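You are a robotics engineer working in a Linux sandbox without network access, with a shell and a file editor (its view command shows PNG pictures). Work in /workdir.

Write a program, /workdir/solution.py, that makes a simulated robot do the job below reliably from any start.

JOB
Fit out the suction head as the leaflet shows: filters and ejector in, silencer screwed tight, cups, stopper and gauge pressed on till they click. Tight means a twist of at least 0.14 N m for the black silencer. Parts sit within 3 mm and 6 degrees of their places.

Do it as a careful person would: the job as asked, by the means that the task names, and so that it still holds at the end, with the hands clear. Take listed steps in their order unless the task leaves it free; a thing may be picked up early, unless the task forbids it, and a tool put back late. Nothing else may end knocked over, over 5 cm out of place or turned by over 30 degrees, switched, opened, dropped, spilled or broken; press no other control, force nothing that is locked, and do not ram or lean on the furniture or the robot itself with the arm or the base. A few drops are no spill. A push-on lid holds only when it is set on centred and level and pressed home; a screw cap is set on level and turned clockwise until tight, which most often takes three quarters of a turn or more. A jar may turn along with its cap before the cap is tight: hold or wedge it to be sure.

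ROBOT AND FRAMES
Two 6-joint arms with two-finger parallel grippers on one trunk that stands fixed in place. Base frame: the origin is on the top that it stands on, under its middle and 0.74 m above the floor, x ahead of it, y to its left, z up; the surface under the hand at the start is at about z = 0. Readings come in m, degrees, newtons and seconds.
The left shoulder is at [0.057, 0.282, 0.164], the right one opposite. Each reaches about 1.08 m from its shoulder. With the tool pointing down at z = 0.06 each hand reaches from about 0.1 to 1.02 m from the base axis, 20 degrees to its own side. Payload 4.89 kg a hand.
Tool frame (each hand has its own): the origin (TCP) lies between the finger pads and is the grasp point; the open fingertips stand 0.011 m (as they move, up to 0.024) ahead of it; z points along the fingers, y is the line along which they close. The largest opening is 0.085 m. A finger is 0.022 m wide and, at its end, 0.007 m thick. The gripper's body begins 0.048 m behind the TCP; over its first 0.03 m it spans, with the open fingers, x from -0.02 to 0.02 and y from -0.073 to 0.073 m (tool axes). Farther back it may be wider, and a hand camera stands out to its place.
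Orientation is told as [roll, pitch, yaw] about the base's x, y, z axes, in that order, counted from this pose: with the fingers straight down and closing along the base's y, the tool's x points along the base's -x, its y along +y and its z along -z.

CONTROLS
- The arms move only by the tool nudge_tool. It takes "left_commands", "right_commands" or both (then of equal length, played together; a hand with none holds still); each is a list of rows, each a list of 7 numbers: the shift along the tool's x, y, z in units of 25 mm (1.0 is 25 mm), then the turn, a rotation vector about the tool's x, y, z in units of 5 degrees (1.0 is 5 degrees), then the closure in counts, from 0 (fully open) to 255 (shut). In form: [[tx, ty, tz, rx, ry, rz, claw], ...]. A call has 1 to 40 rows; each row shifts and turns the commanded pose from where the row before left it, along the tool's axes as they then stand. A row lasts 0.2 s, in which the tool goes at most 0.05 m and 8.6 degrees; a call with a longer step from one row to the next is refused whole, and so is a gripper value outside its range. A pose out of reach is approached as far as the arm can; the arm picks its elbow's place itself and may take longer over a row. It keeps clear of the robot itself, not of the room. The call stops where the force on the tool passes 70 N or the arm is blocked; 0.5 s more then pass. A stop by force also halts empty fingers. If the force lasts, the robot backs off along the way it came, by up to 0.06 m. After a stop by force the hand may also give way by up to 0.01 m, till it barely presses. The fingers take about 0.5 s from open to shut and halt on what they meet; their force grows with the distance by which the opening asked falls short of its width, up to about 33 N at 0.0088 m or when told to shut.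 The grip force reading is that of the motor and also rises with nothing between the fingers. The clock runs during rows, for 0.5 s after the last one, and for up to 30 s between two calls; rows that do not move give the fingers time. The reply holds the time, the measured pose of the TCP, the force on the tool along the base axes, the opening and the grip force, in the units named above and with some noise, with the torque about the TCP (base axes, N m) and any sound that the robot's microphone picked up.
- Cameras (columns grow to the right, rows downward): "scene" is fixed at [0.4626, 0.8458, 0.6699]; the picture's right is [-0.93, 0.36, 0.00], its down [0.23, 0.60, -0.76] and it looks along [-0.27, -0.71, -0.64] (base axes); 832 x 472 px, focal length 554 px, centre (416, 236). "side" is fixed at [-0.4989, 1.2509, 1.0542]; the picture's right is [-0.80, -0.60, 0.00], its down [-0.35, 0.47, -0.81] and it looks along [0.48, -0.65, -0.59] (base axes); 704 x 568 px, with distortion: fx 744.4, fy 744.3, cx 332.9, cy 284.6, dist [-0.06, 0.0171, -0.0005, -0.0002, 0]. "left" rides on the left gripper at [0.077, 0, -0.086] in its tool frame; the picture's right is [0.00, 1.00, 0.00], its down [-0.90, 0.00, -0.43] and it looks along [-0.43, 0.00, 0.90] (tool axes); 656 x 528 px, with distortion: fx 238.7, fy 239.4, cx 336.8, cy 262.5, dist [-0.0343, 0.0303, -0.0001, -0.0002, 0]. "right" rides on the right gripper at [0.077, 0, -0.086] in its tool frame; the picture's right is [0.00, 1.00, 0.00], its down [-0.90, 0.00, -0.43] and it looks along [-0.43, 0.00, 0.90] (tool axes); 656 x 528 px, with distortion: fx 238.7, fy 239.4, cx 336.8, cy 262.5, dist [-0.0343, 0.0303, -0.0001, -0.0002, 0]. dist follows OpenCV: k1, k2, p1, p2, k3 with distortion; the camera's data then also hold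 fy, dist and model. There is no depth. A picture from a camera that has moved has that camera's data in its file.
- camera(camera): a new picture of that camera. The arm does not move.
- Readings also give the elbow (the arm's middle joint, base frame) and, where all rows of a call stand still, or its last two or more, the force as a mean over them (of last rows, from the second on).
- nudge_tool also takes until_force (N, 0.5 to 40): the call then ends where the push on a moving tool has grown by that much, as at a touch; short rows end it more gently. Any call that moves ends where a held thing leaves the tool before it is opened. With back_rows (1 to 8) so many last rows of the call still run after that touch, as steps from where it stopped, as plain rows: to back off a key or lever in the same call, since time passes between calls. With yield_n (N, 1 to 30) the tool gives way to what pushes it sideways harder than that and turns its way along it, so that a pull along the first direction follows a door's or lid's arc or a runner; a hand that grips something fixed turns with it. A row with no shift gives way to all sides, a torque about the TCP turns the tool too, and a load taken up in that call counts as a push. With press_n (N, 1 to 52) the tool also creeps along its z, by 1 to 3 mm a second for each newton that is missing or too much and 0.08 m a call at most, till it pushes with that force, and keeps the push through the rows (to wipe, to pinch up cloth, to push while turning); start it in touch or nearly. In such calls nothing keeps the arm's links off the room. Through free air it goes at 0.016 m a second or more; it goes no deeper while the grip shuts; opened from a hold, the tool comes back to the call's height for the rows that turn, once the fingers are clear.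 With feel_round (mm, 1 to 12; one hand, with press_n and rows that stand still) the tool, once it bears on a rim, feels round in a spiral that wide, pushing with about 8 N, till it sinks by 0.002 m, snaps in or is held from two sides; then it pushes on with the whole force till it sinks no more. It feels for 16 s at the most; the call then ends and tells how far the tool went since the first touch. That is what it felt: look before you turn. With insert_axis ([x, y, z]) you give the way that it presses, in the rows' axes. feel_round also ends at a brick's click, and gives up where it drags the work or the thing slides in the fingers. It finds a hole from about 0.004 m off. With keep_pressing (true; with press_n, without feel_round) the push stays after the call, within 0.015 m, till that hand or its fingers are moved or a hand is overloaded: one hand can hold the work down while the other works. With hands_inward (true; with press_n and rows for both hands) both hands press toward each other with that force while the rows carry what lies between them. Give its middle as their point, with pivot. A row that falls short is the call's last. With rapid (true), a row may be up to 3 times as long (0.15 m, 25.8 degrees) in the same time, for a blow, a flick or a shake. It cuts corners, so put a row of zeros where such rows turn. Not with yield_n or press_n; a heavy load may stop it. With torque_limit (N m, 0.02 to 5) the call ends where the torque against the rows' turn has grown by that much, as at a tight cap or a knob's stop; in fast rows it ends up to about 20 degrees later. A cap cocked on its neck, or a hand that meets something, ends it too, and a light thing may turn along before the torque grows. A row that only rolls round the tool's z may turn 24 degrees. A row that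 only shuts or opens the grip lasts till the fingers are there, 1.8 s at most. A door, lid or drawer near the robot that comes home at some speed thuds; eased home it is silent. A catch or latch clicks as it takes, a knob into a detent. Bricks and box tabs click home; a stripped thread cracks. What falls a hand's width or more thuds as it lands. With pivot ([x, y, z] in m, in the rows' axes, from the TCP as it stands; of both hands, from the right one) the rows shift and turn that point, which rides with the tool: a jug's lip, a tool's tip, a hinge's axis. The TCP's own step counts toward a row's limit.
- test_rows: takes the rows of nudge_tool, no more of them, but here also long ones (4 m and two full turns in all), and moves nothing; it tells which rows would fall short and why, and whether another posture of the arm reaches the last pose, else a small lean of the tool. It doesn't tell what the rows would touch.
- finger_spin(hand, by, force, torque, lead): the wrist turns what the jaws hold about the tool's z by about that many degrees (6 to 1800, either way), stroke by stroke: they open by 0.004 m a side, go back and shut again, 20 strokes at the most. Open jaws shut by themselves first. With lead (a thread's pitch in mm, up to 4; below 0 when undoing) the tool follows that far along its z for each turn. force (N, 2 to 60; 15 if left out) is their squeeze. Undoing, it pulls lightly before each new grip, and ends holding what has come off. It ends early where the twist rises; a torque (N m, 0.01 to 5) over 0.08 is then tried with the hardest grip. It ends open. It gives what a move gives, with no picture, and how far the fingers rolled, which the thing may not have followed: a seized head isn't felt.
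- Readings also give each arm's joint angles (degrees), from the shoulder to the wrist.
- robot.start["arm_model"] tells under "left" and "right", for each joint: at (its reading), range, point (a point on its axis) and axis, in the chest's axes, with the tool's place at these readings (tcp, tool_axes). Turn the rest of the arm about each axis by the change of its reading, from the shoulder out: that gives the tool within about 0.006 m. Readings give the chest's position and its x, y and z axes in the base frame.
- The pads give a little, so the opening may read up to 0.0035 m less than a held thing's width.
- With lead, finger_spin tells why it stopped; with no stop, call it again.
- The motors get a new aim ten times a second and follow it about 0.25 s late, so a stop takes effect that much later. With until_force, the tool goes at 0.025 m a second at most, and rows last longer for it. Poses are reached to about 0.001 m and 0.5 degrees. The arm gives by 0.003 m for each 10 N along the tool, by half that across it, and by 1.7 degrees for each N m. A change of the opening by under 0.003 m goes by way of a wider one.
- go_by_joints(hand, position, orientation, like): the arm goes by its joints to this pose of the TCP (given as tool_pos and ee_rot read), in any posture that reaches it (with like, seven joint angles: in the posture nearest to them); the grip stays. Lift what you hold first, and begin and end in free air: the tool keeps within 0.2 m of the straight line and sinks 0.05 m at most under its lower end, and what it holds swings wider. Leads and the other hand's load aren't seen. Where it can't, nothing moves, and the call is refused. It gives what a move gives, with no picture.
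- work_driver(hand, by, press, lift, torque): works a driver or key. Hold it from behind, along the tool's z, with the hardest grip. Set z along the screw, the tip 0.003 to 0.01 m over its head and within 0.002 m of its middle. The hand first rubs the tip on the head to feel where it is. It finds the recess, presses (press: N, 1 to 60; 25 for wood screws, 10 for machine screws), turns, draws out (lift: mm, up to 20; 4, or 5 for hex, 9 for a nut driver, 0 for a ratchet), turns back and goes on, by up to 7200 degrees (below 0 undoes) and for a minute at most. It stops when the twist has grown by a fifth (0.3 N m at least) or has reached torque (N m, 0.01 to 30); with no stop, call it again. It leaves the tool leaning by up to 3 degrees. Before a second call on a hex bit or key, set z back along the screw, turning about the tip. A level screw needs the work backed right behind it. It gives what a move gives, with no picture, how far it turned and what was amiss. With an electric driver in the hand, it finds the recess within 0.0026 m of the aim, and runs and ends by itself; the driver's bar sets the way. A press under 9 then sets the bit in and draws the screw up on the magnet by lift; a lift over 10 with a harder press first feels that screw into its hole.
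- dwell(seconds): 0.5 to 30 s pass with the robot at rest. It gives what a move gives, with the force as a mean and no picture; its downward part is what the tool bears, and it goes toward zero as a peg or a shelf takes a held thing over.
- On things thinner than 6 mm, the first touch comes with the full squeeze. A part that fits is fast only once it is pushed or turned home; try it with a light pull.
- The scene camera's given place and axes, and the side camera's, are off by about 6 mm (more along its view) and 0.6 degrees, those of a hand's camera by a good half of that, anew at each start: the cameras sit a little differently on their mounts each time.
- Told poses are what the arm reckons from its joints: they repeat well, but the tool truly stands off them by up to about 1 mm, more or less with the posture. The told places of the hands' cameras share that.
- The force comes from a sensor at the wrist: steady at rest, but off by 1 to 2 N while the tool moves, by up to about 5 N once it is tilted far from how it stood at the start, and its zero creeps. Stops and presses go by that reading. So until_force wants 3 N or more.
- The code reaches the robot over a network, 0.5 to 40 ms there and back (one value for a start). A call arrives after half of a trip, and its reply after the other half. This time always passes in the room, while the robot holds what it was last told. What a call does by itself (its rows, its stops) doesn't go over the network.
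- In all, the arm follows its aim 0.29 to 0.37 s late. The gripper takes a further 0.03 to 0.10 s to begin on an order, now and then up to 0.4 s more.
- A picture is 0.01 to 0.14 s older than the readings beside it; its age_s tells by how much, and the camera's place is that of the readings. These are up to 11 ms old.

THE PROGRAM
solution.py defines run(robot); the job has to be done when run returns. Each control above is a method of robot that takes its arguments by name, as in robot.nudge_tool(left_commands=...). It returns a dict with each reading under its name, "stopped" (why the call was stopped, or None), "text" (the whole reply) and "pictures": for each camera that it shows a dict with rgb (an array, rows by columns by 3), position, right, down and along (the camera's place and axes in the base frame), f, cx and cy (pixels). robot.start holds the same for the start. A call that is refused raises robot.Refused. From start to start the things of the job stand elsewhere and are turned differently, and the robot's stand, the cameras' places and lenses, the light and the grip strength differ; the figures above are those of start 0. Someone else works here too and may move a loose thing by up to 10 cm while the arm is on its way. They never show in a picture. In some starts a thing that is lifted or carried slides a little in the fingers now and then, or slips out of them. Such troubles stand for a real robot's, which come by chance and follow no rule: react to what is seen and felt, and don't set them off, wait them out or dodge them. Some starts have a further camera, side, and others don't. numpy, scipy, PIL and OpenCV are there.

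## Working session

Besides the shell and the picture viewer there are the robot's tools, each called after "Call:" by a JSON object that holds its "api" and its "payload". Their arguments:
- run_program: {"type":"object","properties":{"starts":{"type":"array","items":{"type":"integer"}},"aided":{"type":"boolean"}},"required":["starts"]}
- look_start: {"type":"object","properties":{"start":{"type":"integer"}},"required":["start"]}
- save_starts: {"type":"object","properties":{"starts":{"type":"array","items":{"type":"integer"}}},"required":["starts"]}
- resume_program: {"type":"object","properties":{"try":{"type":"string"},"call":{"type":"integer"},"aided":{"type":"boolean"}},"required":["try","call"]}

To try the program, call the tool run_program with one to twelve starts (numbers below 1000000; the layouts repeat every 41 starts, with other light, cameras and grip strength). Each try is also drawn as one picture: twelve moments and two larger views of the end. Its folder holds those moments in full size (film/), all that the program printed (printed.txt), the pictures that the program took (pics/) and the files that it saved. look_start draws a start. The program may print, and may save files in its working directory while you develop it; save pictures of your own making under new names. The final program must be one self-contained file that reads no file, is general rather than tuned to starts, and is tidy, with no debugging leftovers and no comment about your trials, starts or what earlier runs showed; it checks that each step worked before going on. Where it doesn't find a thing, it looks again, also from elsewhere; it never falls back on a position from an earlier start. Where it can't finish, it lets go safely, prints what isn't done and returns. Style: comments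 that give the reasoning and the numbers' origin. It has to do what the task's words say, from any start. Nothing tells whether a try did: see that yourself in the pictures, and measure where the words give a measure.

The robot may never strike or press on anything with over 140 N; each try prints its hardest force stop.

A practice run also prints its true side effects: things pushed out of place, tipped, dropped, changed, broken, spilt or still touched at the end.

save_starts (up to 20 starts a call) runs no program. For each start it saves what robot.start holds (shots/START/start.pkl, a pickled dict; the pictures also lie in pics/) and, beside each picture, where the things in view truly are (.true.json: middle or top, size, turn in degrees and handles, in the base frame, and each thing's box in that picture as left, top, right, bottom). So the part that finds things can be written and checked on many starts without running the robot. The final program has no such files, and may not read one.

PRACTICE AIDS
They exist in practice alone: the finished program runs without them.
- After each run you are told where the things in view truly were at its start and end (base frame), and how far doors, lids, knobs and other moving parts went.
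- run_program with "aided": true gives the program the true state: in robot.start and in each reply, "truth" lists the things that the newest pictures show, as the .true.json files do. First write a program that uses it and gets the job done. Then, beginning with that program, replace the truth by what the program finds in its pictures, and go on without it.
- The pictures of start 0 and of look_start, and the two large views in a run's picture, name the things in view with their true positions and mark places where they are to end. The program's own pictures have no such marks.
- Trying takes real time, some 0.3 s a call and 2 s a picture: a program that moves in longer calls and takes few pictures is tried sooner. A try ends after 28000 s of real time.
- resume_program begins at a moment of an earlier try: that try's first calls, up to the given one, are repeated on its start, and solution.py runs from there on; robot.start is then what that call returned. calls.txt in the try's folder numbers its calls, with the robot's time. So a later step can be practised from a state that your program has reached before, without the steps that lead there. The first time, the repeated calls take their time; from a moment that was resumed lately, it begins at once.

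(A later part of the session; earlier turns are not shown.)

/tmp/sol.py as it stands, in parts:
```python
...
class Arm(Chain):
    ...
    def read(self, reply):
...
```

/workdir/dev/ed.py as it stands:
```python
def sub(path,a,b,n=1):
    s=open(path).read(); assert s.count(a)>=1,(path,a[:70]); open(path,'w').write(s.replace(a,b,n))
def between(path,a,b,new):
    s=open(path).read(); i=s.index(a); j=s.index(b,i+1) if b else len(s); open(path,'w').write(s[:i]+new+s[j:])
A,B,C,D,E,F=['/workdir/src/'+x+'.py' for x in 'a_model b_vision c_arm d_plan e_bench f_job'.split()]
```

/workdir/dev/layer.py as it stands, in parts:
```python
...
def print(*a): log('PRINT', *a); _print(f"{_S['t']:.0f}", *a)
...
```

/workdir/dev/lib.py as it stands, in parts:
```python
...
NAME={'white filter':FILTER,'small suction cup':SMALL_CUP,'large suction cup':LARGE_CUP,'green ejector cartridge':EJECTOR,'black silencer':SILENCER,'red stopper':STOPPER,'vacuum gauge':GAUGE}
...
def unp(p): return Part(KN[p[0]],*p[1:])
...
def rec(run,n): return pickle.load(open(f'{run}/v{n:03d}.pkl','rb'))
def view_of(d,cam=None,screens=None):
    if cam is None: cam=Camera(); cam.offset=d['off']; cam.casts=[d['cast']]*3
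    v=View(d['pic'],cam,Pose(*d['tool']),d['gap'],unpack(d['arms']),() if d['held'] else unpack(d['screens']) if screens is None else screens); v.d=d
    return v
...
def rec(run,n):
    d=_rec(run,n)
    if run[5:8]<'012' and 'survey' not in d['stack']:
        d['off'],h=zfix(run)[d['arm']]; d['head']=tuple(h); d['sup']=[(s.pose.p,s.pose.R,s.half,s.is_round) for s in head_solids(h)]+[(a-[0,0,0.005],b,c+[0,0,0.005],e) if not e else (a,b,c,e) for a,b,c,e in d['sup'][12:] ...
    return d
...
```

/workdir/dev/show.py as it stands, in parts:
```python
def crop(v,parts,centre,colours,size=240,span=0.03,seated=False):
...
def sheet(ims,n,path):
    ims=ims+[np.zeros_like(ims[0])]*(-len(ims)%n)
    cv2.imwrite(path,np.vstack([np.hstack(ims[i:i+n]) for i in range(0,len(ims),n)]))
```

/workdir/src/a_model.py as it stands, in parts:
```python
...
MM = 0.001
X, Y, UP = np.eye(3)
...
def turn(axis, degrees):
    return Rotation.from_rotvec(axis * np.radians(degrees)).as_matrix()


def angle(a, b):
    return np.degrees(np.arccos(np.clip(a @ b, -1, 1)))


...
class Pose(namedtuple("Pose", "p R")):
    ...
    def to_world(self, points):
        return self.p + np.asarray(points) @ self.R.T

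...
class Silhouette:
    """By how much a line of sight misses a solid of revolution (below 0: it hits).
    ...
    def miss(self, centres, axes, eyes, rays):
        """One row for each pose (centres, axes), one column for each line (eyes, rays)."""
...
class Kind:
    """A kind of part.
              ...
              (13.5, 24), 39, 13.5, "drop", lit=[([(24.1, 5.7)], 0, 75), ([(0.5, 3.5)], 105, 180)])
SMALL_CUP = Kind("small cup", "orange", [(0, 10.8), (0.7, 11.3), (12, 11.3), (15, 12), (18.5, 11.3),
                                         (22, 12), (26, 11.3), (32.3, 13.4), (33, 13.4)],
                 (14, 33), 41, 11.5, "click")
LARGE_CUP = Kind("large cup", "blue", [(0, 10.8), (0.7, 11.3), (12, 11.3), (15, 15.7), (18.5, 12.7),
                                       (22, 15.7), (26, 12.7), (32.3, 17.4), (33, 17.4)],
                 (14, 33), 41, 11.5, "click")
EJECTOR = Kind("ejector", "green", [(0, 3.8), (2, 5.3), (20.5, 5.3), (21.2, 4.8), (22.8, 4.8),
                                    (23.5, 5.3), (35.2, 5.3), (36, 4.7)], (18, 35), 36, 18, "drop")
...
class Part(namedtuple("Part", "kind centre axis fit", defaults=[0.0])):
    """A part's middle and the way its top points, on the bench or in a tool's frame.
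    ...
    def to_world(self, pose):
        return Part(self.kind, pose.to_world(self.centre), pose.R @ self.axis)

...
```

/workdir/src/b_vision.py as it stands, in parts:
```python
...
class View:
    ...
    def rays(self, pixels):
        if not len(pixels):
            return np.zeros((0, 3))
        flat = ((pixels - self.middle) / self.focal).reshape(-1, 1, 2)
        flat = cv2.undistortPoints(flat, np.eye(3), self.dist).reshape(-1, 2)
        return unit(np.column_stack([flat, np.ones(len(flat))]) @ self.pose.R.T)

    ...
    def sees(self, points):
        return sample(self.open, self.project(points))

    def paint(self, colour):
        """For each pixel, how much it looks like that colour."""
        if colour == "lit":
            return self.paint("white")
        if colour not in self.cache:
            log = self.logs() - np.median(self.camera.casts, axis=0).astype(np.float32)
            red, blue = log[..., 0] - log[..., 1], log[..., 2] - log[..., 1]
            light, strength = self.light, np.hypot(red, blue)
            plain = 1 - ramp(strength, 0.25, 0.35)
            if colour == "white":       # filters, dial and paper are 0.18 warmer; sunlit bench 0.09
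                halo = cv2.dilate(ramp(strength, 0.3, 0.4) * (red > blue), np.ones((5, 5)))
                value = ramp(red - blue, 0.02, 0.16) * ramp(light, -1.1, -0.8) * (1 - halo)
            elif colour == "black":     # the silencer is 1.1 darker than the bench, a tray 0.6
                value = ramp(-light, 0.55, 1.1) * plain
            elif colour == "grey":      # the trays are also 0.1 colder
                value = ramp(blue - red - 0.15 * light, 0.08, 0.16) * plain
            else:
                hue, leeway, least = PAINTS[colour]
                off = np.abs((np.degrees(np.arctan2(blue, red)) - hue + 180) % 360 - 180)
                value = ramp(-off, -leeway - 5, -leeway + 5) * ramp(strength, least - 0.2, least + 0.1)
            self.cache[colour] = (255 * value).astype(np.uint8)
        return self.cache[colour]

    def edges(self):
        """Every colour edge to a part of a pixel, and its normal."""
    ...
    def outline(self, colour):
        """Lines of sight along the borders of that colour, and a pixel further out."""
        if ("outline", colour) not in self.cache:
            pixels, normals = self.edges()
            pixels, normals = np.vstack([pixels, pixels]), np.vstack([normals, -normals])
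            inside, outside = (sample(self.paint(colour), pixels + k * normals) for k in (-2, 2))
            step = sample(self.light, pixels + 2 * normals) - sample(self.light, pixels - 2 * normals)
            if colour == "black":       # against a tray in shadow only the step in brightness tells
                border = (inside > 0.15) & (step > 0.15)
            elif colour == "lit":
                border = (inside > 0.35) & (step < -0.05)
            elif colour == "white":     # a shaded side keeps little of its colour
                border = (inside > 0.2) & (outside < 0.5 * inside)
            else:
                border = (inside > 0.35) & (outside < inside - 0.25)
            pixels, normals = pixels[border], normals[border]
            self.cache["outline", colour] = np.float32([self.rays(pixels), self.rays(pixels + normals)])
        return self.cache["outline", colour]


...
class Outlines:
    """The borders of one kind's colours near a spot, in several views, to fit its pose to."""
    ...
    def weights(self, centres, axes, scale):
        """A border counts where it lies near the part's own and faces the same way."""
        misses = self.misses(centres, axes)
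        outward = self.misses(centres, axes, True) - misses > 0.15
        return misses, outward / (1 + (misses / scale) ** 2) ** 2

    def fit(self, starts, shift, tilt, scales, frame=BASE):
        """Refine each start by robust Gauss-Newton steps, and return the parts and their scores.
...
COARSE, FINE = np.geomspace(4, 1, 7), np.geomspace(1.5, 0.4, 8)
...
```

```bash
cd /workdir; cat dev/lib.py dev/ov.py dev/t_hold.py dev/lg.sh dev/idx.py; ls; ls runs* | head -30
```

```text
import sys,glob,pickle,time,os,re
exec(''.join(open(f).read() for f in sorted(glob.glob('/workdir/src/[a-z]_*.py'))))
exec(open('/workdir/dev/show.py').read())
NAME={'white filter':FILTER,'small suction cup':SMALL_CUP,'large suction cup':LARGE_CUP,'green ejector cartridge':EJECTOR,'black silencer':SILENCER,'red stopper':STOPPER,'vacuum gauge':GAUGE}
KN={k.name:k for k in KINDS}
def unpack(S): return [Solid(Pose(a,b),c,d) for a,b,c,d in S]
def unp(p): return Part(KN[p[0]],*p[1:])
def mm(v): return '(' + ','.join(f'{x * 1000:.1f}' for x in v) + ')'
def desc(p): return f"{p.kind.name} {mm(p.centre)} T{angle(p.axis, UP):.0f} h{np.degrees(np.arctan2(p.axis[1], p.axis[0])):.0f} f{p.fit:.2f}"
def rec(run,n): return pickle.load(open(f'{run}/v{n:03d}.pkl','rb'))
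def view_of(d,cam=None,screens=None):
    if cam is None: cam=Camera(); cam.offset=d['off']; cam.casts=[d['cast']]*3
    v=View(d['pic'],cam,Pose(*d['tool']),d['gap'],unpack(d['arms']),() if d['held'] else unpack(d['screens']) if screens is None else screens); v.d=d
    return v
def survey_views(run):
    S=pickle.load(open(run+'/survey.pkl','rb')); cams={h:Camera() for h in S['off']}; V=[]; scr=unpack(S['screens'])
    for h in cams: cams[h].offset=S['off'][h]
    for n in range(100):
        if not os.path.exists(f'{run}/v{n:03d}.pkl'): break
        d=pickle.load(open(f'{run}/v{n:03d}.pkl','rb'))
        if 'survey' not in d['stack']: break
        V.append(view_of(d,cams[d['arm']],scr))
    T=list({(t['name'],tuple(t['centre'])):t for v in V for t in v.d['truth'] or [] if t['name'] in NAME}.values())
    return S,V,T
def report(parts,T,tol=3.5,fmin=0.3):
    out=[]; used=set(); good=[]
    for t in T:
        c=[(np.linalg.norm(p.centre-t['centre']),i) for i,p in enumerate(parts) if p.kind is NAME[t['name']]]
        if not c or min(c)[0]>0.02: out.append(f"MISSED {NAME[t['name']].name} {t['centre']} T{t['tilt']}"); continue
        i=min(c)[1]; used.add(i); p=parts[i]; e=(p.centre-t['centre'])*1000
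        if np.linalg.norm(e)>tol or p.fit<fmin or abs(angle(p.axis,UP)-t['tilt'])>9: out.append(f"{p.kind.name[:5]} {e[0]:.0f},{e[1]:.0f},{e[2]:.0f} f{p.fit:.2f} T{angle(p.axis,UP):.0f}/{t['tilt']}")
        else: good.append([*e,p.fit])
    out+=[f"FALSE {p.kind.name[:5]} {np.round(p.centre*1000).astype(int)} f{p.fit:.2f}" for i,p in enumerate(parts) if i not in used and p.fit>0.25]
    g=np.array(good).reshape(-1,4)
    return (f"{len(g)} ok mean {np.round(g.mean(0),1)}; " if len(g) else '')+'; '.join(out)
def draw(im,v,solids,col):
    for s in solids:
        half=s.corner
        if s.is_round: lines=[s.pose.to_world(ring(half[0],17,half[2]))]
        else:
            C=grid([-1,1],[-1,1],[-1,1]); lines=[s.pose.to_world((a+(b-a)*np.linspace(0,1,30)[:,None])*half) for a in C for b in C if (a!=b).sum()==1 and (b>=a).all()]
        for P in lines:
            P=P[P[:,2]>-0.003]
            if len(P)>1: cv2.polylines(im,[np.clip(v.project(P)*16,-30000,30000).astype(np.int32)],False,col,1,cv2.LINE_AA,4)
_ZFIX={}
def zfix(run):
    "runs before 012 were calibrated on older bore heights: calibrate them again"
    if run not in _ZFIX:
        S,V,T=_survey_views(run); _ZFIX[run]={}
        for arm in ('left','right'):
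            C=[v for v in V if v.d['arm']==arm and 'calibrate' in v.d['stack']]; h=calibrate(C[0].camera,C,Pose(*S['head'])); _ZFIX[run][arm]=(C[0].camera.offset,h)
    return _ZFIX[run]
_rec,_survey_views=rec,survey_views
def rec(run,n):
    d=_rec(run,n)
    if run[5:8]<'012' and 'survey' not in d['stack']:
        d['off'],h=zfix(run)[d['arm']]; d['head']=tuple(h); d['sup']=[(s.pose.p,s.pose.R,s.half,s.is_round) for s in head_solids(h)]+[(a-[0,0,0.005],b,c+[0,0,0.005],e) if not e else (a,b,c,e) for a,b,c,e in d['sup'][12:]]
    return d
def survey_views(run):
    S,V,T=_survey_views(run)
    if run[5:8]<'012':
        for v in V: v.camera.offset=zfix(run)[v.d['arm']][0]
        for v in V: v.aim(unpack(S['screens']))
    return S,V,T
exec(open('dev/lib.py').read())
ims=[]; Z=int(os.environ.get('Z',200))
for a in sys.argv[1:]:
    run,ns,x,y=a.split(':'); run=run if '_' in run else '011_start'+run; D=[rec('runs/'+run,int(n)) for n in ns.split(',')]; V=[view_of(d) for d in D]
    at=np.array([float(x),float(y)])/1000
    t=min([t for t in D[0]['truth'] if t['name'] in NAME],key=lambda t:np.linalg.norm(np.array(t['centre'][:2])-at))
    k=NAME[t['name']]; p=identify(k,V,np.array(t['centre']),unpack(D[0]['sup']))
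    print(a,desc(p),mm(p.centre-t['centre']),t['tilt'])
    for v in V:
        ims.append(crop(v,[],np.array(t['centre']),[],size=Z,span=k.radius*1.3))
        ims.append(crop(v,[p],np.array(t['centre']),list(k.faces()),size=Z,span=k.radius*1.3))
sheet(ims,8 if Z<200 else 4,'/tmp/a.png')
exec(open('dev/lib.py').read())
for run in sys.argv[1:]:
  for n in range(20,999):
    if not os.path.exists(f'{run}/v{n:03d}.pkl'): break
    d=rec(run,n)
    if 'check_hold' in d['stack']:
        v=view_of(d); tool=v.tool; held=unp(d['held']).to_world(tool); k=held.kind
        t=min([t for t in d['truth'] if NAME.get(t['name']) is k],key=lambda t:np.linalg.norm(t['centre']-held.centre))
        o=Outlines(k,[v],held.centre,12*MM)
        if len(o.grain)<3: print(n,'no lines'); continue
        kept,ks=o.fit([held],np.array([0.3,0.3,0.3])*MM,(1,1),FINE,tool)
        starts=[Part(k,held.centre-drop*UP,turn(tool.R[:,1],lean)@held.axis) for drop in (0,5*MM) for lean in (0,-15,15)]
        P,s=o.fit(starts,np.array([1,0.3,2])*MM,(10,1),np.r_[COARSE[3:],FINE],tool); p=o.rated(P[s.argmax()])
        print(run[5:],n,k.name,f"was{mm(held.centre-t['centre'])} T{angle(held.axis,UP):.0f}/{t['tilt']} s{ks[0]:.0f} f{o.rated(kept[0]).fit:.2f} | now{mm(p.centre-t['centre'])} T{angle(p.axis,UP):.0f} s{s.max():.0f} f{p.fit:.2f}")
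#!/bin/bash
# lg.sh run t0 t1 [v]: the log between two times; v adds the robot calls
awk -v a=$2 -v b=$3 '$1>=a && $1<=b' $1/log.txt | grep -v -E "SEEN|camera [0-9]" | { if [ "$4" = v ]; then grep -v "travel<"; else grep -v -E "^[0-9.]+   #"; fi; } | sed -e "s/the force on the tool changed by as much as was asked.*/TOUCH/" -e 's/stopped in row \([0-9]*\) ([a-z]* hand):/row\1/' -e 's/<fit_one//' | cut -c1-${W:-210}
exec(open('dev/lib.py').read())
for run in sys.argv[1:]:
    out=[]
    for n in range(28,999):
        if not os.path.exists(f'{run}/v{n:03d}.pkl'): break
        d=rec(run,n); s=d['stack']
        tag='hold' if 'check_hold' in s else 'conf' if 'confirm' in s else 'insp' if 'inspect' in s and 'candidate' not in s else 'search' if 'candidate' in s else 'after'
        out.append(f"{n}:{tag}@{d['t']:.0f}")
    print(run,' '.join(out))
dev
pics
runs
shots
solution.py
src
start0
003_start0
004_start0
005_start0
006_start0
007_start11
007_start12
007_start15
007_start3
007_start4
007_start9
008_start0
009_start0
009_start6
010_start0
011_start0
011_start6
012_start0
012_start11
012_start15
012_start3
012_start6
012_start9
```

```bash
cd /workdir; cat dev/t_plan.py dev/t_prof.py dev/t_close.py dev/t_survey.py; ls dev
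```

```text
"plan every part of the given layouts from the truth, with the furniture of a surveyed run"
exec(open('dev/lib.py').read())
class R: start=pickle.load(open('shots/6/start.pkl','rb'))
def truth_parts(T,loose):
    out=[]
    for t in T:
        k=NAME[t['name']]; c=np.array(t['centre']); axis=UP
        if t['tilt']>3:
            near=min([p for p in loose if p.kind is k],key=lambda p:np.linalg.norm(p.centre-c)); h=np.degrees(np.arctan2(near.axis[1],near.axis[0]))
            axis=heading(h)*np.sin(np.radians(t['tilt']))+UP*np.cos(np.radians(t['tilt']))
        out.append(Part(k,c,axis,1.0))
    return out
for run in sys.argv[1:]:
    S=pickle.load(open(run+'/survey.pkl','rb')); T={}
    for n in range(24):
        for t in rec(run,n)['truth']: T[t['name'],tuple(t['centre'])]=t
    j=Job(R); b=j.bench; b.head=Pose(*S['head']); b.screens=unpack(S['screens']); b.supports=unpack(S['sup'])
    b.loose=truth_parts([t for t in T.values() if t['name'] in NAME],[unp(p) for p in S['loose']]); o=[]; t00=time.time()
    for kind,ports in STEPS:
        for p in sorted([p for p in b.loose if p.kind is kind],key=lambda p:p.axis[2]):
            t0=time.time(); plan=b.plan(p,dict.fromkeys(j.arms,0)); dt=time.time()-t0
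            view=any(b.viewpoints(a,p.centre,CLOSE,DOWN) for a in j.arms)
            if plan is None or plan.cost>7 or isinstance(plan.goal,Part) or dt>6 or not view:
                o.append(f"{kind.name[:5]} {np.round(p.centre[:2]*1000).astype(int)} T{angle(p.axis,UP):.0f} {dt:.0f}s "+('' if view else 'NOVIEW ')+('NONE' if plan is None else f"{plan.arm.name[0]} c{plan.cost:.1f} lean{np.degrees(np.arctan2(plan.hold.axis[0],-plan.hold.axis[2])):.0f}"+(f' via T{angle(plan.goal.axis,UP):.0f}' if isinstance(plan.goal,Part) else '')))
            port=plan.goal if plan and not isinstance(plan.goal,Part) else b.open_ports(kind)[0]
            b.forget(p); b.fitted[kind,port]=b.seat(kind,port,b.head)
    print(run[5:],f'{time.time()-t00:.0f}s','; '.join(o),flush=True)
exec(open('/workdir/dev/lib.py').read())
import cProfile,pstats
class R: start=pickle.load(open('/workdir/shots/6/start.pkl','rb'))
S=pickle.load(open('runs/012_start6/survey.pkl','rb'))
j=Job(R); b=j.bench; b.head=Pose(*S['head']); b.screens=unpack(S['screens']); b.supports=unpack(S['sup']); b.loose=[unp(p) for p in S['loose']]
pr=cProfile.Profile(); pr.enable()
for p in [p for p in b.loose if p.kind is FILTER and p.fit>0.3]+[resting(FILTER,np.array([0.36,0.05,0]),tilted(X,80))]:
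    t0=time.time(); plan=b.plan(p,dict.fromkeys(j.arms,0)); t1=time.time(); s=b.site(p,p,0.002); plan_move(s,s,dict.fromkeys(j.arms,0)); t2=time.time(); b.viewpoints(plan.arm,p.centre,CLOSE,DOWN)
    print(desc(p),f'{t1-t0:.1f} {t2-t1:.1f} {time.time()-t2:.1f} c{plan.cost:.2f}')
pr.disable(); pstats.Stats(pr).sort_stats('cumtime').print_stats(14)
"identify every true part near the aim of each pair of close pictures"
exec(open('dev/lib.py').read())
def pairs(run):
    n=10
    while os.path.exists(f'{run}/v{n+1:03d}.pkl'):
        d=rec(run,n)
        if 'look_at' in d['stack'] and 'survey' not in d['stack']:
            e=rec(run,n+1)
            if 'look_at' in e['stack'] and e['arm']==d['arm']: yield n,d,e; n+=1
        n+=1
if __name__=='__main__':
  E={}
  for run in sys.argv[1:]:
    done=set()
    for n,d,e in pairs(run):
        V=None
        for t in d['truth']:
            c=np.array(t['centre']); key=(t['name'],tuple(np.round(c*300)),tuple(np.round(d['tool'][0]*30)))
            if t['name'] not in NAME or key in done or not any(u['centre']==t['centre'] for u in e['truth']): continue
            if max(np.linalg.norm(c-x['pic']['position']) for x in (d,e))>0.21: continue
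            V=V or [view_of(d),view_of(e)]
            if min(v.sees(c+ring(0.012,4)).min() for v in V)<1: continue
            done.add(key); k=NAME[t['name']]; t0=time.time(); p=identify(k,V,c+[0.002,-0.002,0.003],unpack(d['sup'])); er=(p.centre-c)*1000; dT=angle(p.axis,UP)-t['tilt']
            if np.linalg.norm(er)>2.2 or abs(dT)>6 or p.fit<0.35: print(run[5:],n,desc(p),mm(er/1000),'T',t['tilt'],f'{time.time()-t0:.1f}s')
            else: E.setdefault(k.name,[]).append([*er,dT,p.fit])
  for k,v in E.items(): print(k,len(v),np.round(np.mean(v,0),2),np.round(np.std(v,0),2),'minfit',round(min(x[4] for x in v),2))
exec(open('dev/lib.py').read())
for run in sys.argv[2:]:
    S,V,T=survey_views(run); t0=time.time(); hy=S['head'][0]
    sup=unpack(rec(run,len(V))['sup']) if run[5:8]<'012' else unpack(S['sup'])
    parts=[unp(p) for p in S['loose']] if sys.argv[1]=='saved' else find_parts(V,KINDS,sup,(0.02,hy[1]-0.64),hy[:2]+[0.43,0.64],[],0.5)
    print(run[5:],len(V),len(S['sup'])-12,len(S['screens']),round(time.time()-t0),report(parts,T,4,0.28))
    if os.environ.get('H'): print('   hunches',[f"{p.kind.name[:3]}{p.fit:.2f}" for p in parts if p.fit<=0.25])
build.sh
closeups.py
crops.py
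e1.py
e2.py
e3.py
e4.py
e5.py
e6.py
ed.py
idx.py
kin0.py
layer.py
lg.sh
lib.py
lib0.py
lib1.py
list.py
mont.py
ov.py
raw.py
sheet.py
show.py
t1.py
t2.py
t3.py
t4.py
t_bias.py
t_close.py
t_head.py
t_hold.py
t_mem.py
t_parts.py
t_plan.py
t_poses.py
t_prof.py
t_static.py
t_survey.py
vis0.py
```

```bash
cd /workdir; cat dev/show.py; sed -i 's/list(k.faces())/list(k.pieces)/' dev/ov.py; export OMP_NUM_THREADS=1; python dev/idx.py runs/012_start0 runs/012_start6; grep -h HOLD runs/012_start0/log.txt runs/012_start6/log.txt | cut -c1-170
```

```text
def crop(v,parts,centre,colours,size=240,span=0.03,seated=False):
    "picture round centre with the outline points (red) and each part's silhouette"
    c=v.project(centre); r=span/v.grain(centre); k=size/(2*r)
    M=np.array([[k,0,size/2-k*c[0]],[0,k,size/2-k*c[1]]])
    im=cv2.warpAffine(np.clip(v.rgb[...,::-1]*(130/np.exp(np.median(v.logs()[...,1]-v.light))),0,255).astype(np.uint8),M,(size,size),flags=cv2.INTER_CUBIC)
    px=(grid(np.arange(size),np.arange(size))[:,::-1]-M[:,2])/k; rays=v.rays(px)
    for p,col in zip(parts,[(0,255,0),(255,255,0),(255,0,255)]):
        if p is None: continue
        for face in p.kind.faces(seated).values():
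            m=(face.miss(p.centre[None],p.axis[None],v.pose.p[None],rays)[0]<0).reshape(size,size).astype(np.uint8)
            im[(m-cv2.erode(m,np.ones((3,3),np.uint8)))>0]=col
    for colour in colours:
        rays,_=v.outline(colour)
        for q in v.project(v.pose.p+rays)*k+M[:,2]:
            if 0<=q[0]<size and 0<=q[1]<size: cv2.circle(im,tuple(q.astype(int)),1,(0,0,255),-1)
    return im
def sheet(ims,n,path):
    ims=ims+[np.zeros_like(ims[0])]*(-len(ims)%n)
    cv2.imwrite(path,np.vstack([np.hstack(ims[i:i+n]) for i in range(0,len(ims),n)]))
runs/012_start0 28:insp@99 29:insp@102 30:hold@119 31:conf@131 32:conf@133 33:insp@137 34:insp@140 35:hold@162 36:conf@174 37:conf@176 38:insp@183 39:insp@185 40:hold@204 41:conf@215 42:conf@217 43:insp@221 44:insp@223 45:hold@239 46:conf@250 47:conf@252 48:insp@258 49:insp@260 50:hold@276 51:conf@288 52:conf@290 53:insp@298 54:insp@300 55:hold@321 56:conf@332 57:conf@335 58:insp@345 59:insp@349 60:search@377 61:search@380 62:insp@392 63:insp@394 64:hold@408 65:after@419 66:insp@423 67:insp@426 68:hold@447 69:after@458 70:insp@462 71:insp@465 72:hold@501 73:insp@518 74:insp@520 75:hold@537 76:after@551 77:insp@555 78:insp@557 79:hold@573 80:after@582 81:conf@584 82:conf@586 83:insp@592 84:insp@594 85:hold@614 86:after@625 87:insp@630 88:insp@632 89:hold@645 90:insp@662 91:insp@665 92:search@668 93:search@671 94:insp@681 95:insp@683 96:insp@704 97:insp@707 98:search@711 99:search@714 100:search@718 101:search@720 102:insp@730 103:insp@733 104:search@739 105:search@742 106:search@748 107:search@750 108:search@756 109:search@759 110:search@763 111:search@765 112:insp@782 113:insp@786 114:search@794 115:search@797 116:search@802 117:search@805 118:search@809 119:search@812 120:search@821 121:search@824 122:search@828 123:search@831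 124:search@844 125:search@846 126:search@855 127:search@858 128:search@872 129:search@884 130:search@888 131:search@890 132:search@899 133:search@902 134:search@908 135:search@910 136:search@927 137:search@939 138:search@961 139:search@964 140:search@976 141:search@988 142:search@992 143:search@995 144:insp@1024 145:insp@1027 146:search@1036 147:search@1038 148:search@1052 149:search@1055 150:insp@1067 151:insp@1070 152:search@1077 153:search@1080 154:search@1094 155:search@1097 156:search@1100 157:search@1104 158:search@1108 159:search@1121 160:search@1135 161:search@1138 162:search@1142 163:search@1146 164:search@1151 165:search@1154 166:search@1158 167:search@1170 168:search@1175 169:search@1178 170:search@1182 171:search@1185 172:search@1190 173:search@1193 174:search@1199 175:search@1202 176:search@1209 177:search@1212 178:search@1218 179:search@1220 180:insp@1236 181:insp@1238 182:search@1244 183:search@1246 184:search@1253 185:search@1256 186:search@1260 187:search@1262 188:search@1281 189:search@1284 190:search@1287 191:search@1290 192:search@1299 193:search@1302 194:insp@1313 195:insp@1316 196:insp@1324 197:insp@1326 198:search@1334 199:search@1337 200:search@1342 201:search@1344
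runs/012_start6 28:hold@124 29:conf@136 30:conf@138 31:insp@148 32:insp@152 33:hold@173 34:conf@184 35:conf@187 36:insp@196 37:insp@199 38:hold@219 39:conf@245 40:conf@247 41:insp@251 42:insp@254 43:hold@276 44:conf@288 45:conf@290 46:insp@301 47:insp@303 48:hold@318 49:conf@329 50:conf@331 51:insp@341 52:insp@343 53:hold@371 54:conf@384 55:conf@387 56:insp@391 57:insp@394 58:hold@408 59:after@420 60:insp@425 61:insp@427 62:hold@452 63:after@465 64:insp@468 65:insp@471 66:hold@492 67:after@505 68:insp@509 69:insp@514 70:hold@527 71:after@537 72:insp@540 73:insp@544 74:hold@557 75:after@566 76:insp@575 77:insp@578 78:insp@603 79:insp@606 80:hold@635 81:insp@650 82:insp@653 83:hold@667 84:after@679 85:insp@687 86:insp@689 87:hold@703 88:conf@717 89:conf@720 90:insp@726 91:insp@728 92:hold@749 93:insp@764 94:insp@766 95:hold@787 96:after@889 97:insp@899 98:insp@902 99:hold@917 100:after@926 101:insp@930 102:insp@933 103:hold@953 104:after@963 105:after@968 106:after@971 107:after@974 108:after@977
118.8 HOLD filter kept f0.00 was err(0.1,0.4,-0.7) trueT1 T0 seen err(1.0,1.6,7.9) T32 gap12.5
162.4 HOLD filter kept f0.01 was err(-0.2,-0.4,-0.3) trueT0 T0 seen err(0.5,-0.4,0.4) T7 gap11.9
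203.8 HOLD filter kept f0.08 was err(0.1,0.1,0.4) trueT0 T0 seen err(0.1,1.5,-3.3) T17 gap11.9
238.6 HOLD filter kept f0.00 was err(-0.8,0.1,0.0) trueT1 T0 seen err(-0.3,0.5,-3.5) T8 gap12.5
276.5 HOLD filter kept f0.00 was err(0.4,0.8,0.1) trueT1 T0 seen err(0.3,0.7,-4.9) T15 gap12.5
321.0 HOLD filter kept f0.00 was err(-0.2,-0.8,0.4) trueT1 T0 seen err(0.4,-0.1,2.0) T4 gap12.5
408.0 HOLD small cup kept f0.89 was err(-0.1,-0.7,-0.8) trueT0 T0 seen err(0.1,-0.8,-0.1) T0 gap25.5
446.8 HOLD small cup kept f0.29 was err(0.1,-0.7,-0.1) trueT2 T0 seen err(-1.6,-1.7,-5.4) T5 gap26.4
500.9 HOLD large cup kept f0.77 was err(-0.8,-0.5,-0.2) trueT91 T90 seen err(-0.7,-0.3,1.2) T92 gap34.5
536.9 HOLD large cup kept f0.87 was err(1.5,-0.9,-0.6) trueT2 T0 seen err(-1.1,-0.4,0.0) T1 gap33.9
572.7 HOLD large cup TAKEN f0.92 was err(0.2,-0.7,-0.7) trueT1 T0 seen err(-1.5,0.9,2.3) T3 gap34.5
614.0 HOLD large cup TAKEN f0.96 was err(-0.6,0.2,-1.5) trueT1 T0 seen err(-1.7,0.4,0.8) T4 gap33.9
645.4 HOLD large cup TAKEN f0.92 was err(-0.5,0.6,-0.3) trueT1 T1 seen err(-2.3,1.1,2.4) T4 gap33.9
123.5 HOLD filter kept f0.26 was err(0.3,-0.7,-0.0) trueT1 T0 seen err(-0.2,-1.2,-3.7) T27 gap11.9
172.7 HOLD filter kept f0.39 was err(0.7,1.0,0.3) trueT0 T0 seen err(2.2,1.9,-7.2) T15 gap12.3
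218.6 HOLD filter kept f0.01 was err(-0.2,0.7,-0.8) trueT1 T0 seen err(0.3,1.0,-5.3) T26 gap12.3
275.9 HOLD filter kept f0.00 was err(-0.1,0.6,0.2) trueT1 T0 seen err(-0.0,1.1,1.4) T17 gap12.3
317.8 HOLD filter kept f0.28 was err(0.6,-0.2,0.3) trueT0 T0 seen err(1.4,-0.1,-0.2) T3 gap12.3
370.8 HOLD filter kept f0.29 was err(-0.5,0.3,-0.7) trueT1 T0 seen err(0.2,0.6,0.4) T3 gap11.9
408.2 HOLD small cup kept f0.89 was err(0.7,-0.6,-0.5) trueT0 T0 seen err(1.6,-0.9,-1.5) T2 gap26.2
452.1 HOLD small cup kept f0.79 was err(-0.5,-0.4,-0.7) trueT1 T0 seen err(0.8,-0.1,0.3) T1 gap26.2
492.5 HOLD large cup kept f0.94 was err(0.8,-1.2,-1.0) trueT1 T0 seen err(-0.1,0.1,1.0) T4 gap33.3
527.2 HOLD large cup kept f0.90 was err(0.3,-0.5,0.2) trueT0 T0 seen err(-0.4,0.9,1.7) T3 gap34.3
556.7 HOLD large cup kept f0.88 was err(1.6,-0.9,-0.5) trueT1 T0 seen err(0.1,-0.5,1.1) T4 gap33.9
635.0 HOLD large cup kept f0.90 was err(0.6,0.6,0.0) trueT0 T0 seen err(1.4,0.8,1.9) T1 gap34.3
666.7 HOLD large cup TAKEN f0.91 was err(0.7,-0.2,0.0) trueT0 T0 seen err(-0.7,0.2,1.9) T3 gap33.9
702.6 HOLD ejector TAKEN f0.70 was err(-0.1,1.3,0.3) trueT1 T0 seen err(0.0,0.8,-6.7) T14 gap10.9
748.9 HOLD silencer kept f0.51 was err(-0.1,0.2,-0.2) trueT0 T0 seen err(0.6,0.8,1.2) T4 gap28.7
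787.1 HOLD silencer kept f0.83 was err(-1.1,-1.1,0.1) trueT0 T0 seen err(1.6,0.9,-0.8) T3 gap28.7
917.0 HOLD stopper kept f0.97 was err(0.2,-1.3,-0.9) trueT1 T0 seen err(1.3,-2.2,-2.2) T2 gap16.1
952.9 HOLD gauge kept f0.48 was err(0.4,-1.0,0.2) trueT2 T0 seen err(1.2,-1.0,1.0) T2 gap39.9
```

```bash
cd /workdir; export OMP_NUM_THREADS=1; cat > dev/ovh.py <<'E'
exec(open('dev/lib.py').read())
ims=[]; Z=int(os.environ.get('Z',300))
for a in sys.argv[1:]:
  run,ns=a.split(':')
  for n in ns.split(','):
    d=rec('runs/'+run,int(n)); v=view_of(d); held=unp(d['held']).to_world(v.tool); k=held.kind
    t=min([t for t in d['truth'] if NAME.get(t['name']) is k],key=lambda t:np.linalg.norm(t['centre']-held.centre))
    ims.append(crop(v,[],held.centre,[],size=Z,span=k.radius*1.4))
    ims.append(crop(v,[held._replace(centre=np.array(t['centre']))],held.centre,list(k.pieces),size=Z,span=k.radius*1.4))
sheet(ims,4,'/tmp/a.png')
E
python dev/ovh.py 012_start0:79,85,64,30 012_start6:87,28
```

```text
(no output)
```

View /tmp/a.png

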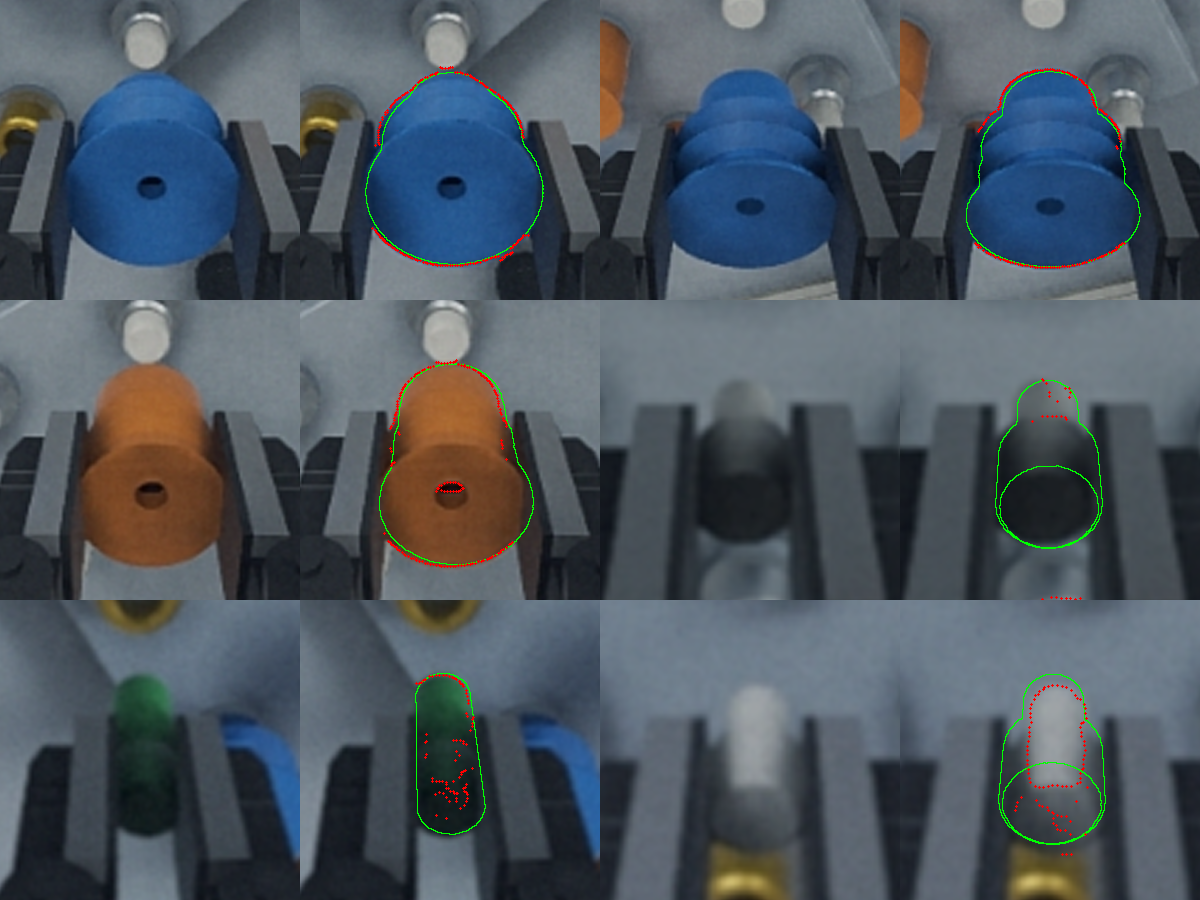

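```bash
cd /workdir; export OMP_NUM_THREADS=1; cat > dev/t_profile.py <<'E'
"fit a kind's profile to the outlines at the true poses (held and standing), with a small free shift per picture"
exec(open('dev/lib.py').read())
def collect(k,runs):
    out=[]
    for run in runs:
        for n in range(28,112):
            if not os.path.exists(f'{run}/v{n:03d}.pkl'): break
            d=rec(run,n); v=None
            for t in d['truth'] or []:
                c=np.array(t['centre'])
                if NAME.get(t['name']) is k and t['tilt']<2 and np.linalg.norm(c-d['pic']['position'])<0.175:
                    v=v or view_of(d)
                    if v.sees(c[None])[0]<1: continue
                    o=Outlines(k,[v],c,3*MM)
                    if len(o.grain)<60: continue
                    p=o.fit([Part(k,c,UP)],0.5*MM,0.3,FINE)[0][0]
                    m,w=o.weights(p.centre[None],p.axis[None],2.0)
                    out.append((c,o.lines[0][1][w[0]>0.3],bool(d['held'])))
    return out
for k,make,x0 in ((LARGE_CUP,lambda x:[(0,x[0]-0.5),(0.7,x[0]),(x[5],x[0]),(15+x[6],x[1]),(18.5+x[6],x[2]),(22+x[6],x[1]),(26+x[6],x[2]),(x[4]-0.7,x[3]),(x[4],x[3])],[11.3,15.7,12.7,17.4,33,12,0]),
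                  (SMALL_CUP,lambda x:[(0,x[0]-0.5),(0.7,x[0]),(x[5],x[0]),(15+x[6],x[1]),(18.5+x[6],x[2]),(22+x[6],x[1]),(26+x[6],x[2]),(x[4]-0.7,x[3]),(x[4],x[3])],[11.3,12,11.3,13.4,33,12,0])):
    D=collect(k,['runs/012_start0','runs/012_start6']); print(k.name,len(D),sum(d[2] for d in D))
    x=np.array(x0,float); C=[d[0].copy() for d in D]
    def res(x,C,s=None):
        s=s or Silhouette([(make(x),0,180)],x[4]/2*MM)
        return [s.miss(c[None],UP[None],d[1][:,:3],d[1][:,4:7])[0]/MM for c,d in zip(C,D)],s
    for it in range(4):
        r,s=res(x,C); J=[]
        for i in range(len(x)):
            e=np.eye(len(x))[i]*0.4; J.append([(a-b)/0.8 for a,b in zip(res(x+e,C)[0],res(x-e,C)[0])])
        G=[[(a-b)/0.3 for a,b in zip(res(x,[c+0.3*MM*e for c in C],s)[0],r)] for e in np.eye(3)]
        N=len(x)+3*len(D); H=np.zeros((N,N)); g=np.zeros(N)
        for j in range(len(D)):
            M=np.array([J[i][j] for i in range(len(x))]+[G[i][j] for i in range(3)]).T; w=1/(1+(r[j]/0.4)**2)/10/0.15**2
            idx=np.r_[np.arange(len(x)),len(x)+3*j+np.arange(3)]
            H[np.ix_(idx,idx)]+=M.T@(M*w[:,None]); g[idx]+=M.T@(w*r[j])
            q=idx[-3:]; H[q,q]+=1/0.6**2; g[q]+=(C[j]-D[j][0])/MM/0.6**2
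        q=np.arange(len(x)); H[q,q]+=1; g[q]+=x-x0
        st=-np.linalg.solve(H,g); x=x+st[:len(x)]; C=[c+st[len(x)+3*j:][:3]*MM for j,c in enumerate(C)]
        print(np.round(x,2),round(float(np.median(np.abs(np.concatenate(r)))),3),np.round(np.mean([c-d[0] for c,d in zip(C,D)],0)/MM,2))
E
time python dev/t_profile.py
```

```text
large cup 62 13
[11.37 16.19 12.84 17.42 33.21 12.   -0.41] 0.478 [ 0.44 -0.19  0.07]
[11.25 16.28 13.11 17.4  33.39 12.   -0.44] 0.087 [ 0.5  -0.22  0.09]
[11.18 16.29 13.21 17.39 33.51 12.   -0.22] 0.057 [ 0.5  -0.22  0.09]
[11.14 16.28 13.13 17.38 33.6  12.   -0.14] 0.056 [ 0.5  -0.22  0.08]
small cup 33 9
[11.17 12.09 11.01 13.43 33.41 11.52  0.07] 0.463 [ 0.45 -0.16  0.03]
[11.14 12.14 10.71 13.44 33.57 11.14 -0.09] 0.102 [ 0.52 -0.19  0.04]
[11.1  12.17 10.61 13.44 33.65 10.93 -0.15] 0.064 [ 0.53 -0.19  0.05]
[11.13 12.18 10.55 13.44 33.62 10.76 -0.37] 0.062 [ 0.54 -0.2   0.04]
real	0m19.098s
user	0m26.811s
sys	0m1.434s
```

```bash
cd /workdir; export OMP_NUM_THREADS=1; python - <<'E'
exec(open('dev/ed.py').read())
between(A,'SMALL_CUP = Kind(','EJECTOR = Kind(','''SLEEVE = [(0, 10.7), (0.7, 11.15), (11.5, 11.15)]
SMALL_CUP = Kind("small cup", "orange", SLEEVE + [(14.8, 12.2), (18.3, 10.6), (21.8, 12.2), (25.8, 10.6),
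                                                  (32.9, 13.4), (33.6, 13.4)], (14, 33), 41, 11.5, "click")
LARGE_CUP = Kind("large cup", "blue", SLEEVE + [(14.8, 16.3), (18.3, 13.1), (21.8, 16.3), (25.8, 13.1),
                                                (32.9, 17.4), (33.6, 17.4)], (14, 33), 41, 11.5, "click")
''')
sub(B,'''        if colour == "lit":
            return self.paint("white")
''','''        if colour == "lit":
            return self.paint("white")
''')
sub(B,'''            if colour == "black":       # against a tray in shadow only the step in brightness tells
                border''','''            if colour == "black":       # against a tray in shadow only the step in brightness tells
                border''')
E
cat > dev/t_hold2.py <<'E'
"in-hand check on plain edges, from the true hold and from disturbed ones"
exec(open('dev/lib.py').read())
def any_outline(self,colour):
    pixels,normals=self.edges(); pixels,normals=np.vstack([pixels,pixels]),np.vstack([normals,-normals])
    return np.float32([self.rays(pixels),self.rays(pixels+normals)])
rng=np.random.default_rng(0)
for run in sys.argv[1:]:
  for n in range(20,112):
    if not os.path.exists(f'{run}/v{n:03d}.pkl'): break
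    d=rec(run,n)
    if 'check_hold' in d['stack']:
        v=view_of(d); tool=v.tool; held=unp(d['held']).to_world(tool); k=held.kind
        t=min([t for t in d['truth'] if NAME.get(t['name']) is k],key=lambda t:np.linalg.norm(t['centre']-held.centre))
        out=[]
        for mode in ('colour','any'):
            if mode=='any': v.outline=any_outline.__get__(v)
            o=Outlines(k,[v],held.centre,12*MM)
            if len(o.grain)<3: out.append('no lines'); continue
            for h in (held,Part(k,held.centre+5*MM*UP,turn(tool.R[:,1],8)@held.axis)):
                kept,ks=o.fit([h],np.array([0.4,0.4,0.4])*MM,(1,1),FINE,tool)
                starts=[Part(k,h.centre-drop*UP,turn(tool.R[:,1],lean)@h.axis) for drop in (0,5*MM) for lean in (0,-12,12)]
                P,s=o.fit(starts,np.array([1,0.3,2])*MM,(10,1),np.r_[COARSE[3:],FINE],tool); p=P[s.argmax()]
                out.append(f"{s.max()/ks[0]:.1f} {np.round((p.centre-held.centre)/MM).astype(int)} {angle(p.axis,held.axis):.0f}d")
        print(run[-1],n,k.name[:5],' | '.join(out))
E
python dev/t_hold2.py runs/012_start0 runs/012_start6
```

```text
0 30 filte 1.9 [1 1 8] 32d | 3.1 [ 0  0 10] 28d | 1.0 [ 1  0 -1] 1d | 1.4 [ 0 -1  2] 4d
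0 35 filte 1.0 [1 0 1] 6d | 1.1 [0 0 0] 3d | 1.0 [-1 -1 -1] 14d | 2.2 [-1 -1  0] 12d
0 40 filte 1.6 [ 0  1 -4] 17d | 1.4 [0 0 0] 16d | 1.2 [ 0 -1 -5] 13d | 1.8 [-1 -1 -3] 13d
0 45 filte 1.1 [ 1  0 -4] 8d | 1.6 [0 0 5] 19d | 1.2 [ 0 -1 -2] 10d | 3.1 [ 0 -1 -1] 10d
0 50 filte 0.9 [ 0  0 -5] 14d | 1.6 [ 0 -1  4] 14d | 1.2 [ 1  0 -4] 6d | 1.8 [ 1  0 -4] 6d
0 55 filte 1.1 [ 1  1 -3] 9d | 1.1 [0 0 0] 7d | 1.2 [0 0 0] 10d | 1.9 [0 0 0] 10d
0 64 small 1.0 [0 0 0] 0d | 1.3 [0 0 0] 0d | 1.0 [0 0 0] 0d | 1.9 [0 0 0] 1d
0 68 small 1.0 [-2 -1 -6] 5d | 1.7 [-6 -4 -6] 20d | 1.0 [1 1 0] 2d | 1.6 [1 1 8] 25d
0 72 large 1.0 [0 0 0] 2d | 1.2 [0 0 0] 2d | 1.0 [0 0 0] 2d | 1.5 [0 0 0] 2d
0 75 large 1.0 [-3  1  1] 0d | 9.3 [-1  0  0] 1d | 1.0 [-5  2 -7] 18d | 2.2 [-3  1  1] 6d
0 79 large 1.0 [0 0 1] 1d | 1.3 [0 0 1] 1d | 1.0 [0 0 1] 1d | 2.3 [0 0 1] 1d
0 85 large 1.0 [ 0 -1  1] 0d | 1.3 [ 0 -1  1] 0d | 0.9 [ 1 -1  1] 2d | 2.2 [1 0 1] 2d
0 89 large 1.0 [0 0 0] 0d | 1.3 [0 0 0] 0d | 1.0 [0 0 0] 0d | 2.2 [0 0 0] 0d
6 28 filte 1.4 [-1  0 -4] 25d | 1.2 [ 1 -1  6] 28d | 1.0 [1 0 1] 2d | 1.1 [0 1 7] 15d
6 33 filte 1.9 [ 1  1 -7] 14d | 2.6 [ 1  0 -4] 15d | 1.0 [ 1  0 -2] 18d | 1.2 [ 0 -1  4] 9d
6 38 filte 1.0 [ 0  0 -5] 26d | 1.7 [1 0 1] 2d | 1.2 [ 0  0 -7] 1d | 1.2 [1 0 0] 1d
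6 43 filte 1.0 [ 0  0 -5] 10d | 2.6 [0 0 1] 20d | 1.4 [-1 -2 -4] 4d | 1.0 [-1 -2  7] 9d
6 48 filte 1.1 [1 0 0] 3d | 1.4 [1 0 0] 3d | 1.1 [0 0 0] 3d | 1.2 [0 0 0] 3d
6 53 filte 1.1 [1 0 1] 3d | 1.6 [1 0 1] 3d | 0.9 [0 1 1] 9d | 1.5 [0 0 2] 2d
6 58 small 1.0 [ 1  0 -1] 1d | 2.2 [ 1  0 -1] 2d | 1.0 [ 1  0 -1] 1d | 1.7 [ 1  0 -1] 1d
6 62 small 1.0 [2 0 0] 2d | 1.6 [2 0 0] 2d | 1.0 [2 0 0] 2d | 1.5 [ 2 -1  0] 4d
6 66 large 1.0 [0 0 0] 1d | 1.4 [0 0 0] 1d | 1.0 [0 0 0] 1d | 2.4 [0 0 0] 1d
6 70 large 1.0 [ 1  0 -1] 1d | 1.5 [ 1  0 -1] 1d | 1.0 [ 1  0 -1] 1d | 2.3 [ 1  0 -1] 1d
6 74 large 1.0 [ 0  0 -1] 1d | 1.5 [ 0  0 -1] 1d | 1.0 [ 0  0 -1] 1d | 2.7 [ 0  0 -1] 1d
6 80 large 1.0 [ 0 -1 -1] 3d | 1.2 [ 0 -1  0] 2d | 1.0 [ 0 -1  0] 3d | 1.2 [ 0 -1 -1] 3d
6 83 large 1.0 [0 0 0] 1d | 1.4 [0 0 0] 1d | 1.0 [0 0 0] 1d | 2.5 [0 0 0] 1d
6 87 eject 1.2 [ 0 -1 -7] 14d | 1.2 [ 0 -1 -5] 13d | 1.1 [-2  0  2] 30d | 2.5 [-2 -1  6] 37d
6 92 silen 1.0 [1 0 1] 2d | 1.5 [1 0 1] 2d | 1.0 [1 1 2] 1d | 1.7 [1 1 2] 2d
6 95 silen 1.0 [3 2 0] 2d | 1.2 [2 1 0] 1d | 1.3 [0 0 0] 9d | 1.2 [ 0  0 -2] 14d
6 99 stopp 1.0 [ 1 -1 -1] 2d | 2.9 [ 1 -1 -1] 2d | 1.0 [1 0 0] 2d | 2.4 [ 1  0 -1] 2d
6 103 gauge 1.0 [1 0 1] 2d | 2.2 [1 0 1] 2d | 1.0 [1 0 0] 1d | 1.8 [-1  2  7] 4d
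```

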